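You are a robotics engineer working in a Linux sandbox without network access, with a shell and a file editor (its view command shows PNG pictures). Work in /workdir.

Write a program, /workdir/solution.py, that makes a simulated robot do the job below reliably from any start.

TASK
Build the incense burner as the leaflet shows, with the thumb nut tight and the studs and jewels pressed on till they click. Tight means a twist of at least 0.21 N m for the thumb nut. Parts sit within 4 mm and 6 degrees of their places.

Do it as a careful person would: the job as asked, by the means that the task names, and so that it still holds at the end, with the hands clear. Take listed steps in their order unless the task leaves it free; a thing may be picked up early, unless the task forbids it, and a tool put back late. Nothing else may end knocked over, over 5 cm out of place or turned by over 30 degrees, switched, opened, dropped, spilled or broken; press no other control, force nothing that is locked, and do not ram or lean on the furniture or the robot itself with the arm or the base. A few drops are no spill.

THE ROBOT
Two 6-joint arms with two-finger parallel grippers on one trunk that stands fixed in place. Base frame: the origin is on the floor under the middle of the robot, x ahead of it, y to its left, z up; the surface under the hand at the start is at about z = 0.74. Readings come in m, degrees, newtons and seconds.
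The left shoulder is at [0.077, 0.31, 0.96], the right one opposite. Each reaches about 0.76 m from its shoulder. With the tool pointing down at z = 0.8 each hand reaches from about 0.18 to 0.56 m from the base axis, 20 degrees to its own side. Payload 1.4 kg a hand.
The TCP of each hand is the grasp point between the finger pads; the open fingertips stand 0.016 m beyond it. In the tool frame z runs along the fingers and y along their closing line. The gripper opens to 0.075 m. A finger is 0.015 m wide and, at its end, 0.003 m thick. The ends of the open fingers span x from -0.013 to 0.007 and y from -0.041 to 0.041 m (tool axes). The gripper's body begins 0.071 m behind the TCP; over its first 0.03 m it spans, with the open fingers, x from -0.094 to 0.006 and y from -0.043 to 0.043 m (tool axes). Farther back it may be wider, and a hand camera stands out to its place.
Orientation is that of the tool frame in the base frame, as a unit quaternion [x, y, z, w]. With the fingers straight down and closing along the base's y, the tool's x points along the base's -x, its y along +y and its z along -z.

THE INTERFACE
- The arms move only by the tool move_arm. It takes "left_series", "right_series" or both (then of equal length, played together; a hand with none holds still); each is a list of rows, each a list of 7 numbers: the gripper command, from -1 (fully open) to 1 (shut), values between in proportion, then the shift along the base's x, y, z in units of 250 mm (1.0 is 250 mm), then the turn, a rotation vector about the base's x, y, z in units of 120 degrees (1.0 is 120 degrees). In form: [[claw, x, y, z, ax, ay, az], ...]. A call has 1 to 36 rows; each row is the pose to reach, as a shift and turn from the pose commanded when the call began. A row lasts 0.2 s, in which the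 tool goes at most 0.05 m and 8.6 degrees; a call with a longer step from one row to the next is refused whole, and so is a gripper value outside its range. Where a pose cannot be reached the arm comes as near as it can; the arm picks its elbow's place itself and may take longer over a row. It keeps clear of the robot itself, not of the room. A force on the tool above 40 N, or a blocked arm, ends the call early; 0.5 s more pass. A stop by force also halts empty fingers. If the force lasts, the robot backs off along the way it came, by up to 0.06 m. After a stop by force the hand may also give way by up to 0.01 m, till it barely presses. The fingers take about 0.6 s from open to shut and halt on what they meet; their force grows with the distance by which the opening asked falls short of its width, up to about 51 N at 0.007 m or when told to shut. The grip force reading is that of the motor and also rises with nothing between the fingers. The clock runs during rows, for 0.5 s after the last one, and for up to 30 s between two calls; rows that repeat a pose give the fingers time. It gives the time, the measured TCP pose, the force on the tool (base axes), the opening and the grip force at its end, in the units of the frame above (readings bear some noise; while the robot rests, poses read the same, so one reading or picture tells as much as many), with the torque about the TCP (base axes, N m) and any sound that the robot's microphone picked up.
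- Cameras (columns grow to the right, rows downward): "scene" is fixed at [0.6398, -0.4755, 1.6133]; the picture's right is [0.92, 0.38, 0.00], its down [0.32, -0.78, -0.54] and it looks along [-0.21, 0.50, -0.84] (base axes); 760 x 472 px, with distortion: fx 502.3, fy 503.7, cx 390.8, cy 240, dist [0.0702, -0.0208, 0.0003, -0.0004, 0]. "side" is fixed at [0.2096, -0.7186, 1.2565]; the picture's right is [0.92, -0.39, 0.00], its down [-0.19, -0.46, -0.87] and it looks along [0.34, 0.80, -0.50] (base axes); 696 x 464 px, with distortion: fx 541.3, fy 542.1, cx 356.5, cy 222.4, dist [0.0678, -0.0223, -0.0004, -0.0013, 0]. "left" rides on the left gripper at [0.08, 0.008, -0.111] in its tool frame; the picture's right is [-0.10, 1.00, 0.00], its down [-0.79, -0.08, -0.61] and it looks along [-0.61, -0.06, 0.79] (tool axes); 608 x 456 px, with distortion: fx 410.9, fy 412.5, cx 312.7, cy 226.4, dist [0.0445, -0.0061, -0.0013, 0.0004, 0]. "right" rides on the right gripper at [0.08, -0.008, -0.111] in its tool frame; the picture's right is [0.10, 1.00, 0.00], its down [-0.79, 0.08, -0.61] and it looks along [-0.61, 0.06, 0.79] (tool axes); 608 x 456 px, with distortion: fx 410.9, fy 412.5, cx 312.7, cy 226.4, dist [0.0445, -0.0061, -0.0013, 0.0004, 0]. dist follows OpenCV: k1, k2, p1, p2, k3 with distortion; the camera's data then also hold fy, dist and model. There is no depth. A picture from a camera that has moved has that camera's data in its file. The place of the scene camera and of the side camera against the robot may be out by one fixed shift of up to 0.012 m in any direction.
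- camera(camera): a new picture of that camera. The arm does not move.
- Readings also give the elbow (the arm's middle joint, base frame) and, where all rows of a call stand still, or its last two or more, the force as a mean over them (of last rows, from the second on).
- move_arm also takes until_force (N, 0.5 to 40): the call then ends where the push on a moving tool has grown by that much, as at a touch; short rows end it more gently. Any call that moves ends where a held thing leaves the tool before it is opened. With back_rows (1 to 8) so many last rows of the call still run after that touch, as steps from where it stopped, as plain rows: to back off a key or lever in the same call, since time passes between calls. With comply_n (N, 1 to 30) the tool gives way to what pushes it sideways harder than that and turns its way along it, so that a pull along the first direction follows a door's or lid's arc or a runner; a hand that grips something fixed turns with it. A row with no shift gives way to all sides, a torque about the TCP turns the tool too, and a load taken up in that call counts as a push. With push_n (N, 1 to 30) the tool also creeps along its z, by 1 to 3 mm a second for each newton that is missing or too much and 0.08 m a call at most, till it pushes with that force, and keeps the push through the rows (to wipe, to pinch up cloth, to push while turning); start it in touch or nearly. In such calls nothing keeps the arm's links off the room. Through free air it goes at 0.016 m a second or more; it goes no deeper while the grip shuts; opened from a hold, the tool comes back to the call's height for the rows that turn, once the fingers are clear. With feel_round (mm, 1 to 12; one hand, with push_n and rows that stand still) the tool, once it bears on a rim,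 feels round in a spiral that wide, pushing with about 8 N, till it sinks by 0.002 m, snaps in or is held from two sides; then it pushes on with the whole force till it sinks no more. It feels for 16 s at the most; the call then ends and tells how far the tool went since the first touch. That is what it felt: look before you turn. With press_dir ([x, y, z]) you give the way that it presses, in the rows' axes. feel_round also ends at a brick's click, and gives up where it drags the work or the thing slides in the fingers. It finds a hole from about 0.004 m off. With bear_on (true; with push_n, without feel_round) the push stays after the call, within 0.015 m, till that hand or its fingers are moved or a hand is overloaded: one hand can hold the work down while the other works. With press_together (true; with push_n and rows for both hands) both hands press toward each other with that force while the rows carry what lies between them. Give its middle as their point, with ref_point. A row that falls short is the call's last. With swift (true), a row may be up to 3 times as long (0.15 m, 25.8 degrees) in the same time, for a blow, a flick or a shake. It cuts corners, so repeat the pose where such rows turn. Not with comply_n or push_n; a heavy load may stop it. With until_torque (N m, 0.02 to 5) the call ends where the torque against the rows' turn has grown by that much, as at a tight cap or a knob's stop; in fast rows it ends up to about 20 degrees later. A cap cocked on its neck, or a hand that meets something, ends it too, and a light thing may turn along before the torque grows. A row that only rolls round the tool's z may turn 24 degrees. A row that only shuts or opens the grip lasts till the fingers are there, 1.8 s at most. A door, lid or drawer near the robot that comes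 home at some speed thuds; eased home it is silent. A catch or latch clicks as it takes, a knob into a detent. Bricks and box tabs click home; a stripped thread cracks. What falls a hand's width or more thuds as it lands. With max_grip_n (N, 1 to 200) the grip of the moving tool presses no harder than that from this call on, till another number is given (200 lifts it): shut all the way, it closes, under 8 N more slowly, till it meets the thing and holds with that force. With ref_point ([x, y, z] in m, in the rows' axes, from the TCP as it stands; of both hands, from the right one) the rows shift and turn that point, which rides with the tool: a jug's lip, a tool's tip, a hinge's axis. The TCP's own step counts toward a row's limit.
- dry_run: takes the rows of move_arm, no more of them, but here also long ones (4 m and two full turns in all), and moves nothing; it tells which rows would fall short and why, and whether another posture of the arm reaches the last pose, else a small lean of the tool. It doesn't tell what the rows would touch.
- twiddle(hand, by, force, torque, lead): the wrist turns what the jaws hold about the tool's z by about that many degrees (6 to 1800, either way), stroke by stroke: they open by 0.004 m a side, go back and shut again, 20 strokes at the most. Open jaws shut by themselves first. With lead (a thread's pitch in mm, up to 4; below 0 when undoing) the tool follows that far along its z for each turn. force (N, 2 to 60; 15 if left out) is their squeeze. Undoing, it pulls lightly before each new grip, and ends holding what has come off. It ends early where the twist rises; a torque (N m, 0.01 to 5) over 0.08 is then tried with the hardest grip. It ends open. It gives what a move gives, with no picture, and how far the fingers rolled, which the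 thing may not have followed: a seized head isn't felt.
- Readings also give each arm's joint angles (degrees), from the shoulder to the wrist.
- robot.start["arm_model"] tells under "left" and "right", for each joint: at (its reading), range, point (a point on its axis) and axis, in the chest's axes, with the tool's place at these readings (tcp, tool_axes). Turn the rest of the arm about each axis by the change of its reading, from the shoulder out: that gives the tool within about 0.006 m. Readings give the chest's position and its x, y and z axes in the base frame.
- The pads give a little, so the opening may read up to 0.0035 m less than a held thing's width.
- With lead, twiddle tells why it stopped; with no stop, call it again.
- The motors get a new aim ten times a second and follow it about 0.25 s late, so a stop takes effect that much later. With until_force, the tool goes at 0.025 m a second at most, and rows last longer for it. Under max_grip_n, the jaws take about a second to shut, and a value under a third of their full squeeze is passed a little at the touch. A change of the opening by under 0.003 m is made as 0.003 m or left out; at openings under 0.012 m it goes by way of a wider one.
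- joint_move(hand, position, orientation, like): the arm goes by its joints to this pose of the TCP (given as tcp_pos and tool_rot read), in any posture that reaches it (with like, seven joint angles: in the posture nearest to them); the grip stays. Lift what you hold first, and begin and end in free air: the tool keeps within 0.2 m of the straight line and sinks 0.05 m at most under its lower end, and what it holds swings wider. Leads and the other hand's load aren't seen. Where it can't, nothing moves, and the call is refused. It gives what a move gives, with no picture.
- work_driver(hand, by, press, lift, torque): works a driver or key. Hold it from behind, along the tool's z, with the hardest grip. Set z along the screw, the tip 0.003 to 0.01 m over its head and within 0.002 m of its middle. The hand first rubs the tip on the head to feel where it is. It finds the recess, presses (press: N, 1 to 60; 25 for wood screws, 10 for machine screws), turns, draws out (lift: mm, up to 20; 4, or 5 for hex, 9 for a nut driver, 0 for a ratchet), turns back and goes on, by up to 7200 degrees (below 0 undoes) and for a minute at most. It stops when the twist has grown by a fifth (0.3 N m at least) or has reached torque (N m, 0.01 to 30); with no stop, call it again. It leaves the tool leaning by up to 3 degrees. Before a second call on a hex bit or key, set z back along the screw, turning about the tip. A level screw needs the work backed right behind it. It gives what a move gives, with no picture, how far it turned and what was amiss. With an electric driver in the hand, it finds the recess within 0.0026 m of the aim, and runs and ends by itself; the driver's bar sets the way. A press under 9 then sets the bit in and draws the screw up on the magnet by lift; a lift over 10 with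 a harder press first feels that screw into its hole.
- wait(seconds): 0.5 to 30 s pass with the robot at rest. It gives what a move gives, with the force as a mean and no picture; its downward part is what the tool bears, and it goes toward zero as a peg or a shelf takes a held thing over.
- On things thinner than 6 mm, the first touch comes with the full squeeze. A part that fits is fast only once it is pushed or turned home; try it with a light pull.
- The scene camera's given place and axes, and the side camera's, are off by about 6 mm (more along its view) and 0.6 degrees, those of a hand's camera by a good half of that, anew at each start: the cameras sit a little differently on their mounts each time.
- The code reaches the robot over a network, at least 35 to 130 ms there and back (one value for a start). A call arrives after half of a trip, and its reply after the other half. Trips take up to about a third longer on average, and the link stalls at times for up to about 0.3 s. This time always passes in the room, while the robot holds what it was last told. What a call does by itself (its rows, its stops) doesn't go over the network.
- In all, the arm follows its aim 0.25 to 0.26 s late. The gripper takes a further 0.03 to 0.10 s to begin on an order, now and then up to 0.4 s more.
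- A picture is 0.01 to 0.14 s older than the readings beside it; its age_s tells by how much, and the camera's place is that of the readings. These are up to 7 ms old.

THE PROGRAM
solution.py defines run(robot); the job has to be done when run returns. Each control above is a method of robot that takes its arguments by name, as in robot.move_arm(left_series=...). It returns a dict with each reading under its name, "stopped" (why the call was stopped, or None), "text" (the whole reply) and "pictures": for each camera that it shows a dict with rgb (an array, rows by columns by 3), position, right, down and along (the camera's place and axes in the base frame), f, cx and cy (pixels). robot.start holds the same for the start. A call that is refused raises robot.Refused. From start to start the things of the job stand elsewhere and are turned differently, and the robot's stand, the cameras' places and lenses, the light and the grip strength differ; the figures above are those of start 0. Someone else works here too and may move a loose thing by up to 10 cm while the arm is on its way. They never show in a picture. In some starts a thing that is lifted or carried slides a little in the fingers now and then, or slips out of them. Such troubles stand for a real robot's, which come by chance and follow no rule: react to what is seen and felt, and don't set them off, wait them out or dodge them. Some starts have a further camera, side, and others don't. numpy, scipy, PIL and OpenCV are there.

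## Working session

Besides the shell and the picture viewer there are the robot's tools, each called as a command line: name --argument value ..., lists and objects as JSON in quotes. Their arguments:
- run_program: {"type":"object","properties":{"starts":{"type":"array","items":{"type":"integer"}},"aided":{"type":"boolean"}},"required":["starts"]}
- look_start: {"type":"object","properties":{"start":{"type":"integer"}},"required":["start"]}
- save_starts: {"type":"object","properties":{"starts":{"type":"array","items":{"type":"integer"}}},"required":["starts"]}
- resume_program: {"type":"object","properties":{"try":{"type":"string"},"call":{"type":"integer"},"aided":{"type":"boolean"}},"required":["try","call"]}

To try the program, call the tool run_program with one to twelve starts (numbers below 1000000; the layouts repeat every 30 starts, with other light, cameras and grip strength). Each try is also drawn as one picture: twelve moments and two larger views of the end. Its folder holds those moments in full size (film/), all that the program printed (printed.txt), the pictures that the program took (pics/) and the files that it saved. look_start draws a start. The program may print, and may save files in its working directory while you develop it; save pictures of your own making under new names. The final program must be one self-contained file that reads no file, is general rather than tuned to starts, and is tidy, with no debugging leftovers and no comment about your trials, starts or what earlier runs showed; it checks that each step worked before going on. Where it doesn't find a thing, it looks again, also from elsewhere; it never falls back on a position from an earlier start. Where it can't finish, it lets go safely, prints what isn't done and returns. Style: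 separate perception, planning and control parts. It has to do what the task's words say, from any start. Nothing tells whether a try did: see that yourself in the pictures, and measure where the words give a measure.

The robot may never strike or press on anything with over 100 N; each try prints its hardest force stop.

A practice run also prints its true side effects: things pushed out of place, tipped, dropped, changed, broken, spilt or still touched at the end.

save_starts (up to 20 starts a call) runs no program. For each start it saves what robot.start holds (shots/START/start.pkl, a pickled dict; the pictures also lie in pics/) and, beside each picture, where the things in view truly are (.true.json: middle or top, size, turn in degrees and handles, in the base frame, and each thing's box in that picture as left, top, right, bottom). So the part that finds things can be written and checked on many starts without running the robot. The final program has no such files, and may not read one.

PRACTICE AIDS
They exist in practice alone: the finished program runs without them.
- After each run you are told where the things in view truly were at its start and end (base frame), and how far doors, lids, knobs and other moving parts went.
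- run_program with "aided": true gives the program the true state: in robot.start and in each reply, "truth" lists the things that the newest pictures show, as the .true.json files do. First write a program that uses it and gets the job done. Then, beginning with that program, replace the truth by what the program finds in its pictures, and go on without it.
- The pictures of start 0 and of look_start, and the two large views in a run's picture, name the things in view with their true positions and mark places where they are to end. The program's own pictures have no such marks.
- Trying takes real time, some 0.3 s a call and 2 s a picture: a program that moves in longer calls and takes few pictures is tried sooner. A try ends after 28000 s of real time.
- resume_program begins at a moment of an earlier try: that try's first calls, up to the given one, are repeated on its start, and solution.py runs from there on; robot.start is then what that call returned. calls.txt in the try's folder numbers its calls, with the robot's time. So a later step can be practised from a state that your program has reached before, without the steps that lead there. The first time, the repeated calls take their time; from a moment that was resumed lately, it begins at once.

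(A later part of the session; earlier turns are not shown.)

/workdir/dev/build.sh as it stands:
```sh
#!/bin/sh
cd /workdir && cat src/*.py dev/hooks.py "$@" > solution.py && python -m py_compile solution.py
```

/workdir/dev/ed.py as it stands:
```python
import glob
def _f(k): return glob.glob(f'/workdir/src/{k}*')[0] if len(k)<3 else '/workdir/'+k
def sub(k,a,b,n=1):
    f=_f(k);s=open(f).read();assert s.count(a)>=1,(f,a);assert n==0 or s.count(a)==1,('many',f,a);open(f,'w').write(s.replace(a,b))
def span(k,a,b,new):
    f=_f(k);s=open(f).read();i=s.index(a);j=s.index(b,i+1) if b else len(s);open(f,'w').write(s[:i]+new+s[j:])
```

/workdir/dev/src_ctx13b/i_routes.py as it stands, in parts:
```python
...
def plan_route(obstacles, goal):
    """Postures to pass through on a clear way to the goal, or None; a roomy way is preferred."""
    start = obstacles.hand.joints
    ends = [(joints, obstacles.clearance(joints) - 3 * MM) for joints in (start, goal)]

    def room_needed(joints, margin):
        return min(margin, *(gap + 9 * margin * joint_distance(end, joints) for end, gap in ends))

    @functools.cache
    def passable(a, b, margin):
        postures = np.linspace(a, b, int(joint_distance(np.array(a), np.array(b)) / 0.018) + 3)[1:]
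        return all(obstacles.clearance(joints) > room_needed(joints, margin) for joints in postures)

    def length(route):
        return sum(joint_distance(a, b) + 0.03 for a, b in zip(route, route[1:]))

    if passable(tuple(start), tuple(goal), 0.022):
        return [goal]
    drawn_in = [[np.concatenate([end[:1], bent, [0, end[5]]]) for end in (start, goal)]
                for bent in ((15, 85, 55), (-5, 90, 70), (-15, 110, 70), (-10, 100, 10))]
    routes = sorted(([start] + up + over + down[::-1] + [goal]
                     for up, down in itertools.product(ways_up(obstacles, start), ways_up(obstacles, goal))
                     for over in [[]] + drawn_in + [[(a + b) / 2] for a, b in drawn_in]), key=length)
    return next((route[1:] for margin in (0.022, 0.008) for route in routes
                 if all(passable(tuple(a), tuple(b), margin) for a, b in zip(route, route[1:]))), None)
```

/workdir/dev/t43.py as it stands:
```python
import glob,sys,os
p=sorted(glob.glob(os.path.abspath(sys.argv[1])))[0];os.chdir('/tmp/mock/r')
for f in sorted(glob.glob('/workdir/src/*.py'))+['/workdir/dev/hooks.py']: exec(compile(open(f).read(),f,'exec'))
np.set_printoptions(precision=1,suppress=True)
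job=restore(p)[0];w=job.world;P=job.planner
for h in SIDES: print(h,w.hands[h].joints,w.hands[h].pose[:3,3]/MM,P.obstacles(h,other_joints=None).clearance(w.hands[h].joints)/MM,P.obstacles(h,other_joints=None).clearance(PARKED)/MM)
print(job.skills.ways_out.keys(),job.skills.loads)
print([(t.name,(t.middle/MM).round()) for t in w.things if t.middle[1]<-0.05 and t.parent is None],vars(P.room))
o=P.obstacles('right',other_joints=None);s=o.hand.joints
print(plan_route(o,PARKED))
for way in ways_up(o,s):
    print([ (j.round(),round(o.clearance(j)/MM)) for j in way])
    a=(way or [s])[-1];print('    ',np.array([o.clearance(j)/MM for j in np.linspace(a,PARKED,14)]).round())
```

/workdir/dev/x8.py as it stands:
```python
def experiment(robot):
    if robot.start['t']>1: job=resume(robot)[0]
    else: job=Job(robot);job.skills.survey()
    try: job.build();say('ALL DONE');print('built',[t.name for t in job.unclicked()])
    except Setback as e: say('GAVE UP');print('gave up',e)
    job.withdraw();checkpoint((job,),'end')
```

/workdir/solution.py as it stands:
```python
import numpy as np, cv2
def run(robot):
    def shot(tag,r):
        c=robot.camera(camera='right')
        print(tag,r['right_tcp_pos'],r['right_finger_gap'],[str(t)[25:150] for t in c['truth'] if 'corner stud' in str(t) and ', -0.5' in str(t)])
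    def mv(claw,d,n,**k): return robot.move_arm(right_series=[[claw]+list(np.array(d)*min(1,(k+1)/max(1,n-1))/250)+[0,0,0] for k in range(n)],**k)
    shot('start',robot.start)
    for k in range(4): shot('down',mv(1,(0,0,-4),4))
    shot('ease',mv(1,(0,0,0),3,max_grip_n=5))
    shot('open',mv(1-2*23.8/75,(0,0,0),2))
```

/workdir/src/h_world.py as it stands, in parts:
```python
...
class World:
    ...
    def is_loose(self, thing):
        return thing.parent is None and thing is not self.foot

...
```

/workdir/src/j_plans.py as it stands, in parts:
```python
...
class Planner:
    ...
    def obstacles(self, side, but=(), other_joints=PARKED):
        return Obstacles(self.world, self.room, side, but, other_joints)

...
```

```bash
cd /workdir && PYTHONPATH=dev python - <<'E'
from ed import *
sub('i',"""    routes = sorted(([start] + up + over + down[::-1] + [goal]
""","""    halfway = [[(a + b) / 2 - [inward * SIDES[obstacles.hand.side], 0, 0, 0, 0, 0]] for a, b in drawn_in for inward in (0, 20)]
    routes = sorted(([start] + up + over + down[::-1] + [goal]
""")
sub('i',"[[]] + drawn_in + [[(a + b) / 2] for a, b in drawn_in])","[[]] + drawn_in + halfway)")
sub('i',"""    halfway = [[(a + b) / 2 - [inward * SIDES[obstacles.hand.side], 0, 0, 0, 0, 0]] for a, b in drawn_in for inward in (0, 20)]
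""","""    inward = np.array([-20 * SIDES[obstacles.hand.side], 0, 0, 0, 0, 0])
    halfway = [[(a + b) / 2 + swing] for a, b in drawn_in for swing in (0, inward)]
""")
E
python dev/t43.py 'runs/051_start257/cp/0356*' | sed 's/np.float64//g; s/array//g' | sed -n 5p; cat dev/mockall.sh; awk 'length>125{print FILENAME": "FNR}' src/*.py
```

```text
[([  9.3,   9.3, 127. ,  46.4,  30.1, -97.8]), ([ 24.6, -15. , 110. ,  70. ,   0. , -48.9]), ([  0. , -15. , 117.5,  77.5,   0. ,   0. ])]
#!/bin/sh
cd /workdir; OMP_NUM_THREADS=1 OPENBLAS_NUM_THREADS=1 xargs -P2 -n1 python dev/mock.py < dev/cps.txt > $1 2>&1
src/h_world.py: 137
```

```bash
cd /workdir && sed -n 134,139p src/h_world.py; timeout 570 sh dev/mockall.sh /tmp/mock13.txt; cut -c1-170 /tmp/mock13.txt | grep -v "ok calls.*{}$"; wc -l /tmp/mock13.txt
```

```text
            return []
        pushed = lying_spread(thing.shape, thing.pose, 5, 6)
        propped = pushed + np.diag(spread([0, 0, 4], [10, 10, 0]) ** 2)
        return [pushed] + [propped] * bool(self.is_loose(thing) and thing.name in self.fallen and thing.shape.radius > 12 * MM)

    def track(self, picture, thing, least_count=0):
30 /tmp/mock13.txt
```

```bash
cd /workdir && PYTHONPATH=dev python - <<'E'
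from ed import *
sub('h',"""        return [pushed] + [propped] * bool(self.is_loose(thing) and thing.name in self.fallen and thing.shape.radius > 12 * MM)
""","""        may_be_propped = self.is_loose(thing) and thing.name in self.fallen and thing.shape.radius > 12 * MM
        return [pushed, propped] if may_be_propped else [pushed]
""")
E
cp -r src dev/src_ctx13c; sh dev/build.sh dev/xlib.py dev/x8.py
```

```text
(no output)
```

run_program --starts '[269,270,271,272,273,274,275,276,278,288,308,287]'

```text
start 269: the program ran to its end; ended at 1865 s after 1268 calls; force stops 0; side effects: none; picture: runs/054_start269/film.png
truly, at the start (base frame, m): burner foot middle [0.5, -0.082, 0.822], turned -90.0 degrees; brass band middle [0.305, -0.071, 0.745], turned -85.0 degrees; turned bead middle [0.443, 0.054, 0.756], turned 97.0 degrees; brass band middle [0.476, -0.266, 0.745], turned 169.0 degrees; flared neck middle [0.532, 0.323, 0.752], turned 53.0 degrees; square capital middle [0.573, 0.104, 0.753], turned -178.0 degrees; thick washer middle [0.492, 0.15, 0.743], turned -117.0 degrees; burner body middle [0.629, -0.23, 0.79], turned 133.0 degrees; brass liner middle [0.672, -0.418, 0.758], turned 102.0 degrees; iron grate middle [0.316, -0.366, 0.75], turned 95.0 degrees; pierced lid middle [0.326, -0.19, 0.766], turned 101.0 degrees; thumb nut middle [0.436, 0.13, 0.747], turned 44.0 degrees; brass corner stud middle [0.436, -0.181, 0.749], turned 163.0 degrees; red jewel middle [0.517, -0.179, 0.746], turned 1.0 degrees; brass corner stud middle [0.387, -0.061, 0.749], turned 141.0 degrees; red jewel middle [0.375, 0.056, 0.746], turned -111.0 degrees
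truly, at the end (base frame, m): burner foot middle [0.376, -0.031, 0.822], turned 0.0 degrees; brass band middle [0.375, -0.031, 0.789], turned -43.0 degrees; turned bead middle [0.375, -0.032, 0.81], turned -173.0 degrees; brass band middle [0.375, -0.031, 0.831], turned -132.0 degrees; square capital middle [0.376, -0.031, 0.872], turned 90.0 degrees; thick washer middle [0.375, -0.031, 0.888], turned -159.0 degrees; burner body middle [0.377, -0.032, 0.919], turned 179.0 degrees; brass liner middle [0.377, -0.032, 0.944], turned 89.0 degrees; iron grate middle [0.375, -0.031, 0.94], turned 169.0 degrees; pierced lid middle [0.376, -0.032, 0.981], turned 89.0 degrees; thumb nut middle [0.376, -0.031, 0.899], turned -2.0 degrees; brass corner stud middle [0.434, 0.027, 0.761], turned 75.0 degrees; red jewel middle [0.376, 0.006, 0.776], turned 77.0 degrees; brass corner stud middle [0.318, 0.027, 0.761], turned -140.0 degrees; red jewel middle [0.376, -0.069, 0.776], turned -129.0 degrees; brass corner stud middle [0.318, -0.089, 0.762], turned 78.0 degrees
built []

start 270: the program ran to its end; ended at 1473 s after 1027 calls; force stops 0; side effects: none; picture: runs/054_start270/film.png
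truly, at the start (base frame, m): burner foot middle [0.5, 0.018, 0.822], turned -90.0 degrees; brass band middle [0.386, 0.267, 0.745], turned -54.0 degrees; turned bead middle [0.473, 0.218, 0.756], turned 84.0 degrees; brass band middle [0.468, 0.153, 0.745], turned -20.0 degrees; flared neck middle [0.617, 0.318, 0.752], turned -56.0 degrees; square capital middle [0.562, 0.174, 0.753], turned -98.0 degrees; thick washer middle [0.47, 0.327, 0.743], turned -98.0 degrees; burner body middle [0.483, -0.287, 0.79], turned 172.0 degrees; brass liner middle [0.687, -0.225, 0.758], turned -71.0 degrees; iron grate middle [0.323, -0.145, 0.75], turned -74.0 degrees; pierced lid middle [0.621, -0.117, 0.766], turned 13.0 degrees; thumb nut middle [0.395, 0.191, 0.747], turned -48.0 degrees; brass corner stud middle [0.463, -0.119, 0.749], turned -60.0 degrees; red jewel middle [0.344, 0.075, 0.746], turned 11.0 degrees; brass corner stud middle [0.629, -0.023, 0.749], turned 75.0 degrees; red jewel middle [0.339, -0.205, 0.746], turned -173.0 degrees
truly, at the end (base frame, m): burner foot middle [0.353, -0.015, 0.822], turned -1.0 degrees; brass band middle [0.352, -0.014, 0.789], turned 102.0 degrees; turned bead middle [0.354, -0.015, 0.81], turned 8.0 degrees; brass band middle [0.352, -0.015, 0.831], turned 12.0 degrees; flared neck middle [0.353, -0.015, 0.848], turned -101.0 degrees; square capital middle [0.353, -0.015, 0.872], turned -90.0 degrees; thick washer middle [0.353, -0.015, 0.888], turned -155.0 degrees; burner body middle [0.353, -0.014, 0.919], turned 179.0 degrees; brass liner middle [0.353, -0.015, 0.944], turned -91.0 degrees; iron grate middle [0.353, -0.015, 0.94], turned -89.0 degrees; pierced lid middle [0.352, -0.016, 0.981], turned 0.0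 degrees; thumb nut middle [0.353, -0.015, 0.899], turned -58.0 degrees; brass corner stud middle [0.411, 0.042, 0.762], turned -14.0 degrees; red jewel middle [0.315, -0.015, 0.776], turned 124.0 degrees; brass corner stud middle [0.294, -0.073, 0.761], turned -125.0 degrees; red jewel middle [0.39, -0.015, 0.776], turned -66.0 degrees
built []

start 271: the program ran to its end; ended at 1759 s after 1197 calls; force stops 0; side effects: none; picture: runs/054_start271/film.png
truly, at the start (base frame, m): burner foot middle [0.5, -0.032, 0.822], turned -90.0 degrees; brass band middle [0.386, 0.093, 0.745], turned 18.0 degrees; turned bead middle [0.527, 0.353, 0.756], turned -29.0 degrees; brass band middle [0.645, 0.02, 0.745], turned -134.0 degrees; flared neck middle [0.359, 0.167, 0.752], turned 165.0 degrees; square capital middle [0.56, 0.126, 0.753], turned -173.0 degrees; thick washer middle [0.515, 0.209, 0.743], turned -56.0 degrees; burner body middle [0.583, -0.25, 0.79], turned -73.0 degrees; brass liner middle [0.734, -0.405, 0.758], turned 56.0 degrees; iron grate middle [0.625, -0.055, 0.75], turned 143.0 degrees; pierced lid middle [0.465, -0.18, 0.766], turned -91.0 degrees; thumb nut middle [0.377, 0.241, 0.747], turned -164.0 degrees; brass corner stud middle [0.333, -0.264, 0.749], turned -131.0 degrees; red jewel middle [0.61, -0.142, 0.746], turned -90.0 degrees; brass corner stud middle [0.409, -0.431, 0.749], turned 20.0 degrees; red jewel middle [0.454, 0.167, 0.746], turned -175.0 degrees
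truly, at the end (base frame, m): burner foot middle [0.366, 0.027, 0.822], turned -91.0 degrees; brass band middle [0.367, 0.027, 0.789], turned -71.0 degrees; turned bead middle [0.366, 0.028, 0.81], turned -90.0 degrees; brass band middle [0.367, 0.026, 0.831], turned -151.0 degrees; square capital middle [0.366, 0.027, 0.872], turned 179.0 degrees; burner body middle [0.366, 0.026, 0.919], turned 0.0 degrees; brass liner middle [0.365, 0.027, 0.944], turned 180.0 degrees; iron grate middle [0.366, 0.026, 0.94], turned 128.0 degrees; pierced lid middle [0.365, 0.025, 0.981], turned -91.0 degrees; brass corner stud middle [0.307, -0.03, 0.761], turned 122.0 degrees; red jewel middle [0.365, -0.011, 0.776], turned -126.0 degrees; brass corner stud middle [0.423, -0.033, 0.761], turned 89.0 degrees; red jewel middle [0.329, 0.027, 0.776], turned 69.0 degrees; brass corner stud middle [0.425, 0.083, 0.761], turned -12.0 degrees; red jewel middle [0.404, 0.026, 0.776], turned -81.0 degrees; stud block middle [0.395, -0.232, 0.746], turned -90.0 degrees
built []

start 272: the program ran to its end; ended at 1685 s after 1104 calls; force stops 0; side effects: none; picture: runs/054_start272/film.png
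truly, at the start (base frame, m): burner foot middle [0.5, 0.018, 0.822], turned -90.0 degrees; brass band middle [0.605, 0.133, 0.745], turned -54.0 degrees; turned bead middle [0.35, 0.11, 0.756], turned -71.0 degrees; brass band middle [0.444, 0.391, 0.745], turned 86.0 degrees; flared neck middle [0.35, 0.327, 0.752], turned -64.0 degrees; square capital middle [0.493, 0.287, 0.753], turned -83.0 degrees; thick washer middle [0.638, 0.25, 0.743], turned 92.0 degrees; burner body middle [0.611, -0.176, 0.79], turned -39.0 degrees; brass liner middle [0.607, -0.315, 0.758], turned 53.0 degrees; iron grate middle [0.39, -0.31, 0.75], turned -130.0 degrees; pierced lid middle [0.502, -0.142, 0.766], turned -91.0 degrees; thumb nut middle [0.608, 0.196, 0.747], turned 118.0 degrees; brass corner stud middle [0.366, 0.005, 0.749], turned 163.0 degrees; red jewel middle [0.491, 0.137, 0.746], turned -175.0 degrees; brass corner stud middle [0.461, -0.228, 0.749], turned -105.0 degrees; red jewel middle [0.35, 0.188, 0.746], turned -32.0 degrees
truly, at the end (base frame, m): burner foot middle [0.361, 0.04, 0.822], turned 88.0 degrees; brass band middle [0.361, 0.04, 0.831], turned -70.0 degrees; turned bead middle [0.361, 0.04, 0.81], turned -160.0 degrees; brass band middle [0.361, 0.041, 0.789], turned -20.0 degrees; flared neck middle [0.361, 0.04, 0.848], turned -110.0 degrees; square capital middle [0.361, 0.04, 0.872], turned -91.0 degrees; burner body middle [0.36, 0.039, 0.919], turned -2.0 degrees; brass liner middle [0.36, 0.038, 0.944], turned 178.0 degrees; iron grate middle [0.36, 0.038, 0.94], turned -71.0 degrees; pierced lid middle [0.361, 0.038, 0.981], turned -92.0 degrees; thumb nut middle [0.361, 0.04, 0.899], turned 19.0 degrees; brass corner stud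 middle [0.417, -0.02, 0.761], turned -86.0 degrees; red jewel middle [0.398, 0.039, 0.776], turned 105.0 degrees; brass corner stud middle [0.421, 0.096, 0.761], turned -97.0 degrees; red jewel middle [0.362, 0.078, 0.776], turned -14.0 degrees; brass corner stud middle [0.301, -0.016, 0.762], turned 174.0 degrees
built []

start 273: the program ran to its end; ended at 1746 s after 1227 calls; force stops 0; side effects: none; picture: runs/054_start273/film.png
truly, at the start (base frame, m): burner foot middle [0.5, 0.118, 0.822], turned -90.0 degrees; brass band middle [0.49, 0.438, 0.745], turned -45.0 degrees; turned bead middle [0.377, 0.427, 0.756], turned -5.0 degrees; brass band middle [0.541, 0.54, 0.745], turned -16.0 degrees; flared neck middle [0.634, 0.181, 0.752], turned 125.0 degrees; square capital middle [0.604, 0.424, 0.753], turned -49.0 degrees; thick washer middle [0.546, 0.263, 0.743], turned 166.0 degrees; burner body middle [0.534, -0.1, 0.79], turned -86.0 degrees; brass liner middle [0.672, -0.185, 0.758], turned -32.0 degrees; iron grate middle [0.439, -0.264, 0.75], turned -84.0 degrees; pierced lid middle [0.333, 0.186, 0.766], turned 35.0 degrees; thumb nut middle [0.471, 0.283, 0.747], turned -162.0 degrees; brass corner stud middle [0.534, 0.222, 0.749], turned 149.0 degrees; red jewel middle [0.303, 0.028, 0.746], turned 99.0 degrees; brass corner stud middle [0.53, 0.02, 0.749], turned 2.0 degrees; red jewel middle [0.303, -0.031, 0.746], turned -12.0 degrees
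truly, at the end (base frame, m): burner foot middle [0.369, 0.093, 0.822], turned -180.0 degrees; square capital middle [0.369, 0.093, 0.872], turned -88.0 degrees; burner body middle [0.368, 0.095, 0.919], turned -89.0 degrees; brass liner middle [0.368, 0.096, 0.944], turned 91.0 degrees; iron grate middle [0.37, 0.096, 0.94], turned -24.0 degrees; pierced lid middle [0.368, 0.096, 0.981], turned 0.0 degrees; red jewel middle [0.332, 0.093, 0.776], turned -8.0 degrees; brass corner stud middle [0.312, 0.035, 0.761], turned 175.0 degrees; brass corner stud middle [0.311, 0.151, 0.761], turned -171.0 degrees; red jewel middle [0.37, 0.056, 0.776], turned 2.0 degrees; brass corner stud middle [0.428, 0.036, 0.761], turned 78.0 degrees; stud block middle [0.395, -0.082, 0.746], turned -90.0 degrees
built []

start 274: the program ran to its end; ended at 2486 s after 1337 calls; force stops 1, the hardest at 40 N; side effects: none; picture: runs/054_start274/film.png
truly, at the start (base frame, m): burner foot middle [0.488, 0.106, 0.822], turned -115.0 degrees; brass band middle [0.711, 0.344, 0.745], turned -162.0 degrees; turned bead middle [0.708, 0.417, 0.756], turned -89.0 degrees; brass band middle [0.48, 0.432, 0.745], turned -15.0 degrees; flared neck middle [0.62, 0.395, 0.752], turned -165.0 degrees; square capital middle [0.534, 0.271, 0.753], turned -83.0 degrees; thick washer middle [0.582, 0.489, 0.743], turned -40.0 degrees; burner body middle [0.645, -0.028, 0.79], turned -90.0 degrees; brass liner middle [0.65, -0.188, 0.758], turned -4.0 degrees; iron grate middle [0.537, -0.305, 0.75], turned -11.0 degrees; pierced lid middle [0.455, -0.241, 0.766], turned -84.0 degrees; thumb nut middle [0.423, 0.277, 0.747], turned 14.0 degrees; brass corner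 stud middle [0.523, -0.095, 0.749], turned -127.0 degrees; red jewel middle [0.351, 0.329, 0.746], turned 101.0 degrees; brass corner stud middle [0.348, 0.043, 0.749], turned -176.0 degrees; red jewel middle [0.648, 0.132, 0.746], turned 78.0 degrees
truly, at the end (base frame, m): burner foot middle [0.387, 0.082, 0.822], turned 92.0 degrees; brass band middle [0.387, 0.082, 0.831], turned 170.0 degrees; turned bead middle [0.388, 0.082, 0.81], turned -102.0 degrees; brass band middle [0.386, 0.082, 0.789], turned 121.0 degrees; flared neck middle [0.387, 0.082, 0.848], turned 151.0 degrees; square capital middle [0.387, 0.083, 0.873], turned -87.0 degrees; thick washer middle [0.387, 0.083, 0.889], turned -83.0 degrees; burner body middle [0.658, -0.331, 0.79], turned -149.0 degrees; brass liner middle [0.65, -0.188, 0.758], turned -4.0 degrees; iron grate middle [0.537, -0.305, 0.75], turned -11.0 degrees; pierced lid middle [0.455, -0.241, 0.766], turned -84.0 degrees; thumb nut middle [0.406, 0.119, 0.881], turned 55.0 degrees; red jewel middle [0.424, 0.084, 0.776], turned 37.0 degrees; brass corner stud middle [0.326, 0.138, 0.761], turned 141.0 degrees; red jewel middle [0.388, 0.045, 0.776], turned -37.0 degrees; brass corner stud middle [0.447, 0.027, 0.762], turned -37.0 degrees
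gave up could not fit 1 more nut: no further nut is to be seen

start 275: the program ran to its end; ended at 1561 s after 1077 calls; force stops 0; side effects: none; picture: runs/054_start275/film.png
truly, at the start (base frame, m): burner foot middle [0.5, 0.118, 0.822], turned -90.0 degrees; brass band middle [0.659, 0.391, 0.745], turned 154.0 degrees; turned bead middle [0.312, 0.304, 0.756], turned 53.0 degrees; brass band middle [0.613, 0.075, 0.745], turned -153.0 degrees; flared neck middle [0.501, 0.487, 0.752], turned 89.0 degrees; square capital middle [0.585, 0.272, 0.753], turned -178.0 degrees; thick washer middle [0.593, 0.355, 0.743], turned 9.0 degrees; burner body middle [0.532, -0.063, 0.79], turned 103.0 degrees; brass liner middle [0.601, -0.252, 0.758], turned -30.0 degrees; iron grate middle [0.439, -0.216, 0.75], turned 107.0 degrees; pierced lid middle [0.321, -0.116, 0.766], turned 76.0 degrees; thumb nut middle [0.359, 0.18, 0.747], turned 43.0 degrees; brass corner stud middle [0.621, 0.151, 0.749], turned -109.0 degrees; red jewel middle [0.343, 0.383, 0.746], turned 44.0 degrees; brass corner stud middle [0.359, 0.113, 0.749], turned 125.0 degrees; red jewel middle [0.483, 0.377, 0.746], turned -125.0 degrees
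truly, at the end (base frame, m): burner foot middle [0.367, 0.087, 0.822], turned 180.0 degrees; brass band middle [0.368, 0.087, 0.789], turned 176.0 degrees; turned bead middle [0.368, 0.086, 0.81], turned 99.0 degrees; square capital middle [0.367, 0.087, 0.872], turned 180.0 degrees; thick washer middle [0.367, 0.087, 0.888], turned -49.0 degrees; burner body middle [0.369, 0.085, 0.919], turned 90.0 degrees; brass liner middle [0.368, 0.086, 0.944], turned 90.0 degrees; iron grate middle [0.367, 0.086, 0.94], turned 153.0 degrees; pierced lid middle [0.368, 0.087, 0.981], turned 89.0 degrees; thumb nut middle [0.367, 0.087, 0.899], turned -31.0 degrees; brass corner stud middle [0.426, 0.145, 0.761], turned 115.0 degrees; red jewel middle [0.33, 0.087, 0.776], turned -131.0 degrees; brass corner stud middle [0.309, 0.029, 0.761], turned -86.0 degrees; red jewel middle [0.367, 0.049, 0.776], turned 100.0 degrees; brass corner stud middle [0.425, 0.029, 0.761], turned 135.0 degrees; brass corner stud middle [0.31, 0.145, 0.761], turned 33.0 degrees
built []

start 276: the program ran to its end; ended at 1498 s after 1026 calls; force stops 0; side effects: none; picture: runs/054_start276/film.png
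truly, at the start (base frame, m): burner foot middle [0.487, 0.085, 0.822], turned -101.0 degrees; brass band middle [0.521, 0.39, 0.745], turned 130.0 degrees; turned bead middle [0.354, 0.12, 0.756], turned 42.0 degrees; brass band middle [0.621, 0.116, 0.745], turned -24.0 degrees; flared neck middle [0.373, 0.439, 0.752], turned 134.0 degrees; square capital middle [0.6, 0.248, 0.753], turned -148.0 degrees; thick washer middle [0.458, 0.369, 0.743], turned 72.0 degrees; burner body middle [0.604, -0.108, 0.79], turned -16.0 degrees; brass liner middle [0.592, -0.37, 0.758], turned -123.0 degrees; iron grate middle [0.303, -0.246, 0.75], turned 19.0 degrees; pierced lid middle [0.467, -0.069, 0.766], turned 117.0 degrees; thumb nut middle [0.592, 0.413, 0.747], turned -12.0 degrees; brass corner stud middle [0.494, 0.305, 0.749], turned 112.0 degrees; red jewel middle [0.653, 0.35, 0.746], turned 153.0 degrees; brass corner stud middle [0.501, -0.179, 0.749], turned -14.0 degrees; red jewel middle [0.632, -0.008, 0.746], turned 52.0 degrees
truly, at the end (base frame, m): burner foot middle [0.37, 0.06, 0.822], turned 180.0 degrees; brass band middle [0.37, 0.061, 0.789], turned -96.0 degrees; turned bead middle [0.37, 0.06, 0.81], turned -33.0 degrees; brass band middle [0.37, 0.06, 0.831], turned -56.0 degrees; flared neck middle [0.369, 0.06, 0.847], turned 60.0 degrees; square capital middle [0.37, 0.06, 0.872], turned -179.0 degrees; thick washer middle [0.37, 0.06, 0.888], turned 1.0 degrees; burner body middle [0.369, 0.06, 0.919], turned 0.0 degrees; brass liner middle [0.368, 0.059, 0.944], turned 1.0 degrees; iron grate middle [0.369, 0.058, 0.94], turned 140.0 degrees; pierced lid middle [0.368, 0.061, 0.981], turned 92.0 degrees; thumb nut middle [0.37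, 0.06, 0.899], turned -32.0 degrees; brass corner stud middle [0.312, 0.002, 0.761], turned -125.0 degrees; red jewel middle [0.37, 0.023, 0.776], turned 24.0 degrees; brass corner stud middle [0.428, 0.002, 0.761], turned 124.0 degrees; red jewel middle [0.37, 0.098, 0.776], turned 56.0 degrees
built []

start 278: the program ran to its end; ended at 1919 s after 1071 calls; force stops 0; side effects: none; picture: runs/054_start278/film.png
truly, at the start (base frame, m): burner foot middle [0.481, 0.083, 0.822], turned -5.0 degrees; brass band middle [0.348, 0.294, 0.745], turned 11.0 degrees; turned bead middle [0.219, 0.284, 0.756], turned -17.0 degrees; brass band middle [0.432, 0.377, 0.745], turned 82.0 degrees; flared neck middle [0.608, 0.402, 0.752], turned -74.0 degrees; square capital middle [0.449, 0.244, 0.753], turned -67.0 degrees; thick washer middle [0.352, 0.192, 0.743], turned -64.0 degrees; burner body middle [0.421, -0.163, 0.79], turned 2.0 degrees; brass liner middle [0.6, -0.293, 0.758], turned -112.0 degrees; iron grate middle [0.229, -0.252, 0.75], turned 27.0 degrees; pierced lid middle [0.436, -0.272, 0.766], turned -50.0 degrees; thumb nut middle [0.607, 0.32, 0.747], turned -87.0 degrees; brass corner stud middle [0.213, 0.023, 0.749], turned 106.0 degrees; red jewel middle [0.223, 0.398, 0.746], turned 16.0 degrees; brass corner stud middle [0.352, -0.163, 0.747], turned -19.0 degrees; red jewel middle [0.256, 0.08, 0.746], turned -177.0 degrees
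truly, at the end (base frame, m): burner foot middle [0.574, 0.232, 0.828], turned -5.0 degrees; brass band middle [0.348, 0.294, 0.745], turned 11.0 degrees; turned bead middle [0.219, 0.284, 0.756], turned -17.0 degrees; brass band middle [0.432, 0.377, 0.745], turned 82.0 degrees; flared neck middle [0.608, 0.402, 0.752], turned -74.0 degrees; square capital middle [0.468, 0.284, 0.753], turned -66.0 degrees; thick washer middle [0.382, 0.454, 0.743], turned -18.0 degrees; burner body middle [0.508, -0.147, 0.79], turned -5.0 degrees; brass liner middle [0.6, -0.293, 0.758], turned -112.0 degrees; iron grate middle [0.229, -0.252, 0.75], turned 27.0 degrees; pierced lid middle [0.436, -0.272, 0.766], turned -50.0 degrees; thumb nut middle [0.607, 0.32, 0.747], turned -87.0 degrees; brass corner stud middle [0.516, 0.295, 0.772], turned 78.0 degrees; red jewel middle [0.223, 0.398, 0.746], turned 16.0 degrees; red jewel middle [0.256, 0.08, 0.746], turned -177.0 degrees; brass corner stud middle [0.632, 0.286, 0.763], turned 176.0 degrees
gave up could not fit 1 more stud: the foot is not to be seen

start 288: the program ran to its end; ended at 1834 s after 1199 calls; force stops 0; side effects: none; picture: runs/054_start288/film.png
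truly, at the start (base frame, m): burner foot middle [0.491, 0.079, 0.822], turned -96.0 degrees; brass band middle [0.351, 0.212, 0.745], turned -45.0 degrees; turned bead middle [0.353, -0.008, 0.756], turned -122.0 degrees; brass band middle [0.565, -0.077, 0.745], turned 12.0 degrees; flared neck middle [0.464, 0.289, 0.752], turned 25.0 degrees; square capital middle [0.635, 0.132, 0.753], turned -87.0 degrees; thick washer middle [0.495, 0.191, 0.743], turned -19.0 degrees; burner body middle [0.563, -0.273, 0.79], turned -96.0 degrees; brass liner middle [0.654, -0.415, 0.758], turned -158.0 degrees; iron grate middle [0.435, -0.071, 0.75], turned -40.0 degrees; pierced lid middle [0.354, -0.123, 0.766], turned 178.0 degrees; thumb nut middle [0.557, 0.221, 0.747], turned 145.0 degrees; brass corner stud middle [0.682, -0.258, 0.749], turned -21.0 degrees; red jewel middle [0.609, 0.228, 0.746], turned 125.0 degrees; brass corner stud middle [0.561, -0.426, 0.749], turned 72.0 degrees; red jewel middle [0.382, -0.297, 0.746], turned -115.0 degrees
truly, at the end (base frame, m): burner foot middle [0.382, 0.063, 0.822], turned 179.0 degrees; brass band middle [0.382, 0.063, 0.789], turned -165.0 degrees; turned bead middle [0.383, 0.063, 0.81], turned 151.0 degrees; brass band middle [0.38, 0.063, 0.831], turned 43.0 degrees; square capital middle [0.382, 0.063, 0.872], turned -90.0 degrees; burner body middle [0.382, 0.063, 0.919], turned 0.0 degrees; brass liner middle [0.381, 0.063, 0.944], turned -90.0 degrees; iron grate middle [0.381, 0.062, 0.94], turned -39.0 degrees; pierced lid middle [0.38, 0.062, 0.981], turned -179.0 degrees; thumb nut middle [0.382, 0.063, 0.899], turned -161.0 degrees; brass corner stud middle [0.324, 0.122, 0.761], turned -163.0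 degrees; brass corner stud middle [0.323, 0.006, 0.761], turned 49.0 degrees; red jewel middle [0.381, 0.025, 0.776], turned -163.0 degrees; brass corner stud middle [0.44, 0.12, 0.762], turned -42.0 degrees; red jewel middle [0.419, 0.063, 0.776], turned 89.0 degrees; brass corner stud middle [0.439, 0.004, 0.761], turned 152.0 degrees
built []

start 308: the program ran to its end; ended at 1214 s after 1143 calls; force stops 1, the hardest at 143 N; side effects: bu bead on the floor; bu jewel0 on the floor; bu block was pushed out of place; bu stud1 is still touched; picture: runs/054_start308/film.png
truly, at the start (base frame, m): burner foot middle [0.481, 0.083, 0.822], turned -5.0 degrees; brass band middle [0.348, 0.294, 0.745], turned 11.0 degrees; turned bead middle [0.219, 0.284, 0.756], turned -17.0 degrees; brass band middle [0.432, 0.377, 0.745], turned 82.0 degrees; flared neck middle [0.608, 0.402, 0.752], turned -74.0 degrees; square capital middle [0.449, 0.244, 0.753], turned -67.0 degrees; thick washer middle [0.352, 0.192, 0.743], turned -64.0 degrees; burner body middle [0.421, -0.163, 0.79], turned 2.0 degrees; brass liner middle [0.6, -0.293, 0.758], turned -112.0 degrees; iron grate middle [0.229, -0.252, 0.75], turned 27.0 degrees; pierced lid middle [0.436, -0.272, 0.766], turned -50.0 degrees; thumb nut middle [0.607, 0.32, 0.747], turned -87.0 degrees; brass corner stud middle [0.213, 0.023, 0.749], turned 106.0 degrees; red jewel middle [0.223, 0.398, 0.746], turned 16.0 degrees; brass corner stud middle [0.352, -0.163, 0.747], turned -19.0 degrees; red jewel middle [0.256, 0.08, 0.746], turned -177.0 degrees
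truly, at the end (base frame, m): burner foot middle [0.207, 0.411, 0.822], turned -125.0 degrees; brass band middle [0.367, 0.404, 0.745], turned -70.0 degrees; brass band middle [0.432, 0.377, 0.745], turned 82.0 degrees; flared neck middle [0.608, 0.402, 0.752], turned -74.0 degrees; square capital middle [0.472, 0.318, 0.753], turned -132.0 degrees; thick washer middle [0.377, 0.454, 0.743], turned -18.0 degrees; burner body middle [0.432, -0.278, 0.79], turned 15.0 degrees; brass liner middle [0.6, -0.293, 0.758], turned -112.0 degrees; iron grate middle [0.229, -0.252, 0.75], turned 27.0 degrees; pierced lid middle [0.45, -0.34, 0.766], turned -76.0 degrees; thumb nut middle [0.607, 0.32, 0.747], turned -87.0 degrees; brass corner stud middle [0.209, 0.3, 0.959], turned 111.0 degrees; red jewel middle [0.256, 0.08, 0.746], turned -177.0 degrees; brass corner stud middle [0.288, 0.425, 0.761], turned 147.0 degrees; red jewel middle [0.209, 0.248, 0.746], turned -133.0 degrees; brass corner stud middle [0.22, 0.33, 0.762], turned 44.0 degrees
gave up could not fit 1 more stud: the foot is not to be seen

start 287: the program ran to its end; ended at 1770 s after 1233 calls; force stops 0; side effects: none; picture: runs/054_start287/film.png
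truly, at the start (base frame, m): burner foot middle [0.5, 0.218, 0.822], turned -90.0 degrees; brass band middle [0.49, 0.509, 0.745], turned -76.0 degrees; turned bead middle [0.304, 0.479, 0.756], turned 91.0 degrees; brass band middle [0.59, 0.644, 0.745], turned -79.0 degrees; flared neck middle [0.569, 0.505, 0.752], turned 2.0 degrees; square capital middle [0.5, 0.388, 0.753], turned -98.0 degrees; thick washer middle [0.667, 0.466, 0.743], turned 113.0 degrees; burner body middle [0.565, 0.071, 0.79], turned -104.0 degrees; brass liner middle [0.671, -0.126, 0.758], turned -149.0 degrees; iron grate middle [0.514, -0.068, 0.75], turned 86.0 degrees; pierced lid middle [0.339, 0.221, 0.766], turned 91.0 degrees; thumb nut middle [0.399, 0.626, 0.747], turned -108.0 degrees; brass corner stud middle [0.419, 0.442, 0.749], turned 31.0 degrees; red jewel middle [0.58, 0.321, 0.746], turned 144.0 degrees; brass corner stud middle [0.42, -0.12, 0.749], turned 24.0 degrees; red jewel middle [0.333, -0.055, 0.746], turned 90.0 degrees
truly, at the end (base frame, m): burner foot middle [0.372, -0.152, 0.822], turned -89.0 degrees; brass band middle [0.373, -0.152, 0.789], turned -134.0 degrees; turned bead middle [0.372, -0.152, 0.81], turned -43.0 degrees; brass band middle [0.372, -0.153, 0.831], turned 178.0 degrees; flared neck middle [0.373, -0.153, 0.848], turned -72.0 degrees; square capital middle [0.372, -0.152, 0.872], turned -179.0 degrees; thick washer middle [0.372, -0.153, 0.888], turned 29.0 degrees; burner body middle [0.373, -0.153, 0.919], turned -89.0 degrees; brass liner middle [0.373, -0.153, 0.944], turned -179.0 degrees; iron grate middle [0.372, -0.152, 0.94], turned 102.0 degrees; pierced lid middle [0.372, -0.153, 0.981], turned 0.0 degrees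; brass corner stud middle [0.429, -0.093, 0.761], turned -122.0 degrees; red jewel middle [0.41, -0.152, 0.776], turned 85.0 degrees; brass corner stud middle [0.313, -0.095, 0.761], turned -49.0 degrees; red jewel middle [0.335, -0.153, 0.776], turned -159.0 degrees; brass corner stud middle [0.315, -0.211, 0.761], turned -75.0 degrees
built []
```

```bash
cd /workdir; ls runs | tail -15; wc -l src/*; ls runs/054_start308; grep "##" runs/054_start308/log.txt | cut -c1-220 | head -80
```

```text
051_start268
052_start258
053_start258
054_start269
054_start270
054_start271
054_start272
054_start273
054_start274
054_start275
054_start276
054_start278
054_start287
054_start288
054_start308
   145 src/a_geometry.py
   202 src/b_shapes.py
    44 src/c_parts.py
   163 src/d_robot.py
   255 src/e_picture.py
   181 src/f_detect.py
   147 src/g_belief.py
   373 src/h_world.py
   150 src/i_routes.py
   356 src/j_plans.py
   184 src/k_arms.py
   344 src/l_skills.py
   381 src/m_fitting.py
   268 src/n_job.py
  3193 total
calls.txt
cp
film
film.png
fits.pkl
log.txt
moves.pkl
ov
pics
printed.txt
shots.pkl
solution.py
[37] ## survey [('stud', 8), ('nut', 7), ('neck', 7), ('jewel', 6), ('jewel', 4)] []
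[37] ## move washer left cost 0.0 tilt 0 [353. 196. 743.] to [380. 460. 740.]
[47] ## lay washer left [379. 460. 757.] lie 0
[58] ## move foot left cost 0.2 tilt 15 [482.  87. 822.] to [380. 100. 740.]
[69] ## SETBACK the left arm was stopped (stopped in row 6 (left hand): the held thing left the tool; the commanded pose is now the measured one)
[75] ## move foot left cost 0.5 tilt 15 [474.  96. 822.] to [380. 100. 740.]
[85] ## lay foot left [380. 103. 881.] lie 0
[94] ## move stud left cost 6.6 tilt 10 [ 354. -162.  749.] to [317.  43. 760.]
[97] ## SETBACK the stud is not where it was
[97] ## move stud right cost 5.1 tilt -15 [ 320. -252.  749.] to [433. 158. 760.]
[109] ## pass cost 3.8 [511. 131. 846.]
[127] ## fit stud left cost 0.9 tilt 33 [-17.  27. 125.  -1. -16.  23.]
[154] ## DONE stud [-0.1  0.3  0.3 -0.1  0.1  0. ] clicked cpu 64
[154] ## move stud right cost 5.8 tilt 25 [ 252. -143.  749.] to [317. 158. 759.]
[167] ## pass cost 5.4 [511.  52. 888.]
[189] ## fit stud left cost 1.0 tilt 34 [-43.  45.  91.  35.  32. -70.]
[223] ## DONE stud [-0.1 -0.   0.7 -0.1 -0.   0. ] clicked cpu 73
[223] ## move stud left cost 5.7 tilt 0 [216.  27. 749.] to [359. 380. 750.]
[245] ## lay stud left [364. 380. 758.] lie 145
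[259] ## move stud left cost 5.4 tilt -10 [360. 381. 749.] to [314. 160. 759.]
[269] ## pass cost 4.1 [ 285. -165.  871.]
[287] ## fit stud right cost 0.4 tilt 34 [ 48.  32. 116.   6.  21. -33.]
[315] ## DONE stud [ 0.2  0.3  0.2  0.1 -0.   0. ] clicked cpu 91
[315] ## search stud
[319] ## move stud right cost 5.6 tilt 10 [ 355. -161.  749.] to [315. 161. 759.]
[323] ## SETBACK the stud is not where it was
[323] ## move stud left cost 10.9 tilt 0 [ 356. -159.  746.] to [319. 520. 750.]
[335] ## SETBACK the stud is not where it was
[335] ## search stud
[336] ## SETBACK the left arm was stopped (stopped in row 16 (left hand): the force on the tool passed its limit at 143 N (the readings are from after the stop); the commanded pose is now the measured one)
[336] ## search stud
[339] ## move stud right cost 12.4 tilt 60 [ 365. -162.  746.] to [316. 160. 759.]
[357] ## pass cost 4.8 [ 465. -173. 1023.]
[376] ## fit stud left cost 1.5 tilt 30 [-20.  20. 132.  26. -30.  84.]
[388] ## SETBACK the foot is not where it was
[415] ## SETBACK the foot is not to be seen
[441] ## SETBACK the foot is not to be seen
[467] ## SETBACK the foot is not to be seen
[493] ## SETBACK the foot is not to be seen
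[519] ## SETBACK the foot is not to be seen
[545] ## SETBACK the foot is not to be seen
[571] ## SETBACK the foot is not to be seen
[597] ## SETBACK the foot is not to be seen
[623] ## SETBACK the foot is not to be seen
[649] ## SETBACK the foot is not to be seen
[675] ## SETBACK the foot is not to be seen
[701] ## SETBACK the foot is not to be seen
[727] ## SETBACK the foot is not to be seen
[753] ## SETBACK the foot is not to be seen
[779] ## SETBACK the foot is not to be seen
[805] ## SETBACK the foot is not to be seen
[831] ## SETBACK the foot is not to be seen
[857] ## SETBACK the foot is not to be seen
[883] ## SETBACK the foot is not to be seen
[909] ## SETBACK the foot is not to be seen
[935] ## SETBACK the foot is not to be seen
[961] ## SETBACK the foot is not to be seen
[987] ## SETBACK the foot is not to be seen
[1013] ## SETBACK the foot is not to be seen
[1013] ## SETBACK could not fit 1 more stud: the foot is not to be seen
[1013] ## GAVE UP
[1039] ## SETBACK the foot is not to be seen
[1065] ## SETBACK the foot is not to be seen
[1091] ## SETBACK the foot is not to be seen
[1117] ## SETBACK the foot is not to be seen
[1143] ## SETBACK the foot is not to be seen
```

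```bash
cd /workdir; grep "##" runs/054_start278/log.txt | cut -c1-220 | head -40; echo; grep "##" runs/054_start274/log.txt | cut -c1-220 | tail -32
```

```text
[37] ## survey [('neck', 7), ('stud', 7), ('liner', 7), ('foot', 6), ('jewel', 6), ('jewel', 6), ('capital', 6)] []
[37] ## move washer left cost 0.0 tilt 0 [350. 196. 743.] to [380. 460. 740.]
[47] ## lay washer left [380. 460. 758.] lie 0
[58] ## move foot left cost 0.1 tilt 15 [479.  87. 822.] to [380. 100. 740.]
[68] ## lay foot left [378. 100. 880.] lie 0
[77] ## move stud left cost 4.3 tilt 5 [ 350. -163.  749.] to [319.  44. 760.]
[81] ## SETBACK the stud lies another way round
[81] ## move stud right cost 4.7 tilt -15 [ 317. -254.  749.] to [435. 161. 760.]
[96] ## pass cost 3.3 [271. 195. 928.]
[114] ## fit stud left cost 0.5 tilt 31 [-15.  31. 118.   8. -23.  39.]
[165] ## DONE stud [-0.2  0.2  0.9 -0.   0.2  0. ] clicked cpu 60
[165] ## move stud left cost 7.3 tilt 30 [ 248. -146.  749.] to [320.  44. 760.]
[178] ## pass cost 4.9 [516. -81. 956.]
[195] ## fit stud right cost 0.2 tilt 34 [42. 45. 94.  8.  1.  2.]
[221] ## DONE stud [ 0.3 -0.1  0.5 -0.1 -0.   0. ] clicked cpu 70
[221] ## move stud right cost 6.2 tilt 0 [212.  24. 749.] to [ 399. -380.  750.]
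[241] ## lay stud right [ 406. -374.  759.] lie 145
[255] ## move stud right cost 5.8 tilt -15 [ 403. -384.  749.] to [318.  45. 759.]
[267] ## pass cost 3.4 [278. 155. 919.]
[283] ## fit stud left cost 0.7 tilt 29 [-20.  16. 140.   7. -24.  50.]
[321] ## DONE stud [ 0.1  0.4  0.7  0.1 -0.1  0. ] clicked cpu 89
[321] ## move stud left cost 10.0 tilt 0 [ 352. -163.  746.] to [319. 520. 750.]
[340] ## lay stud left [334. 516. 756.] lie 145
[355] ## SETBACK the stud is not where it was
[355] ## search stud
[450] ## SETBACK no further stud is to be seen
[450] ## search stud
[550] ## SETBACK no further stud is to be seen
[550] ## move stud left cost 9.9 tilt 20 [ 401. -265.  746.] to [318.  46. 760.]
[557] ## SETBACK the stud is not where it was
[557] ## search stud
[658] ## SETBACK no further stud is to be seen
[658] ## search stud
[755] ## SETBACK no further stud is to be seen
[755] ## search stud
[848] ## SETBACK no further stud is to be seen
[848] ## move foot right cost 11.6 tilt 30 [373.  55. 822.] to [380.  50. 740.]
[860] ## SETBACK the foot is not in the fingers
[889] ## SETBACK the foot is not to be seen
[915] ## SETBACK the foot is not to be seen

[750] ## move bead left cost 6.2 tilt 50 [720. 408. 756.] to [387.  82. 794.]
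[764] ## fit bead left cost 0.7 tilt 50 [-33.  16. 144. -27.   1.  -5.]
[791] ## DONE bead [-0.6  0.1  0.6  0.  -0.4 -0. ]  cpu 195
[791] ## move band left cost 4.7 tilt 45 [722. 335. 745.] to [393.  76. 826.]
[804] ## fit band left cost 0.2 tilt 44 [-34.  12. 135.  -9.   3.  -7.]
[828] ## DONE band [ 0.3  0.3  0.  -0.   0.   0. ]  cpu 198
[828] ## move neck left cost 1.8 tilt 25 [631. 386. 752.] to [394.  76. 836.]
[839] ## fit neck left cost 0.0 tilt 25 [-33.  20. 110.  28.   1.  -7.]
[862] ## DONE neck [-0.2  0.5  0.3 -0.2  0.1  0. ]  cpu 201
[862] ## move capital left cost 0.3 tilt 10 [543. 263. 753.] to [394.  75. 860.]
[873] ## fit capital left cost 0.1 tilt 10 [-31.  31.  86.  57.   4. -35.]
[892] ## DONE capital [ 0.5 -0.1 -0.2  0.  -0.1 -0.3]  cpu 204
[892] ## move washer left cost 1.3 tilt 25 [593. 482. 743.] to [394.  76. 886.]
[902] ## fit washer left cost 0.6 tilt 24 [-33.  17. 103.  38.   1.  -7.]
[921] ## DONE washer [ 0.8  0.8  0.8  0.2 -0.2 -0. ]  cpu 206
[921] ## move nut left cost 0.8 tilt 0 [432. 271. 748.] to [392.  77. 892.]
[931] ## fit nut left cost 0.8 tilt -1 [-26.  32.  79.  71.  -2. -76.]
[932] ## SETBACK the left arm was stopped (stopped in row 9 (left hand): the held thing left the tool; the commanded pose is now the measured one)
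[932] ## search nut
[1013] ## SETBACK no further nut is to be seen
[1013] ## search nut
[1095] ## SETBACK no further nut is to be seen
[1095] ## move nut right cost 12.1 tilt 0 [ 536. -288.  751.] to [393.  75. 892.]
[1099] ## SETBACK the nut is not where it was
[1099] ## search nut
[1178] ## SETBACK no further nut is to be seen
[1178] ## search nut
[1258] ## SETBACK no further nut is to be seen
[1258] ## search nut
[1336] ## SETBACK no further nut is to be seen
[1336] ## SETBACK could not fit 1 more nut: no further nut is to be seen
[1336] ## GAVE UP
```

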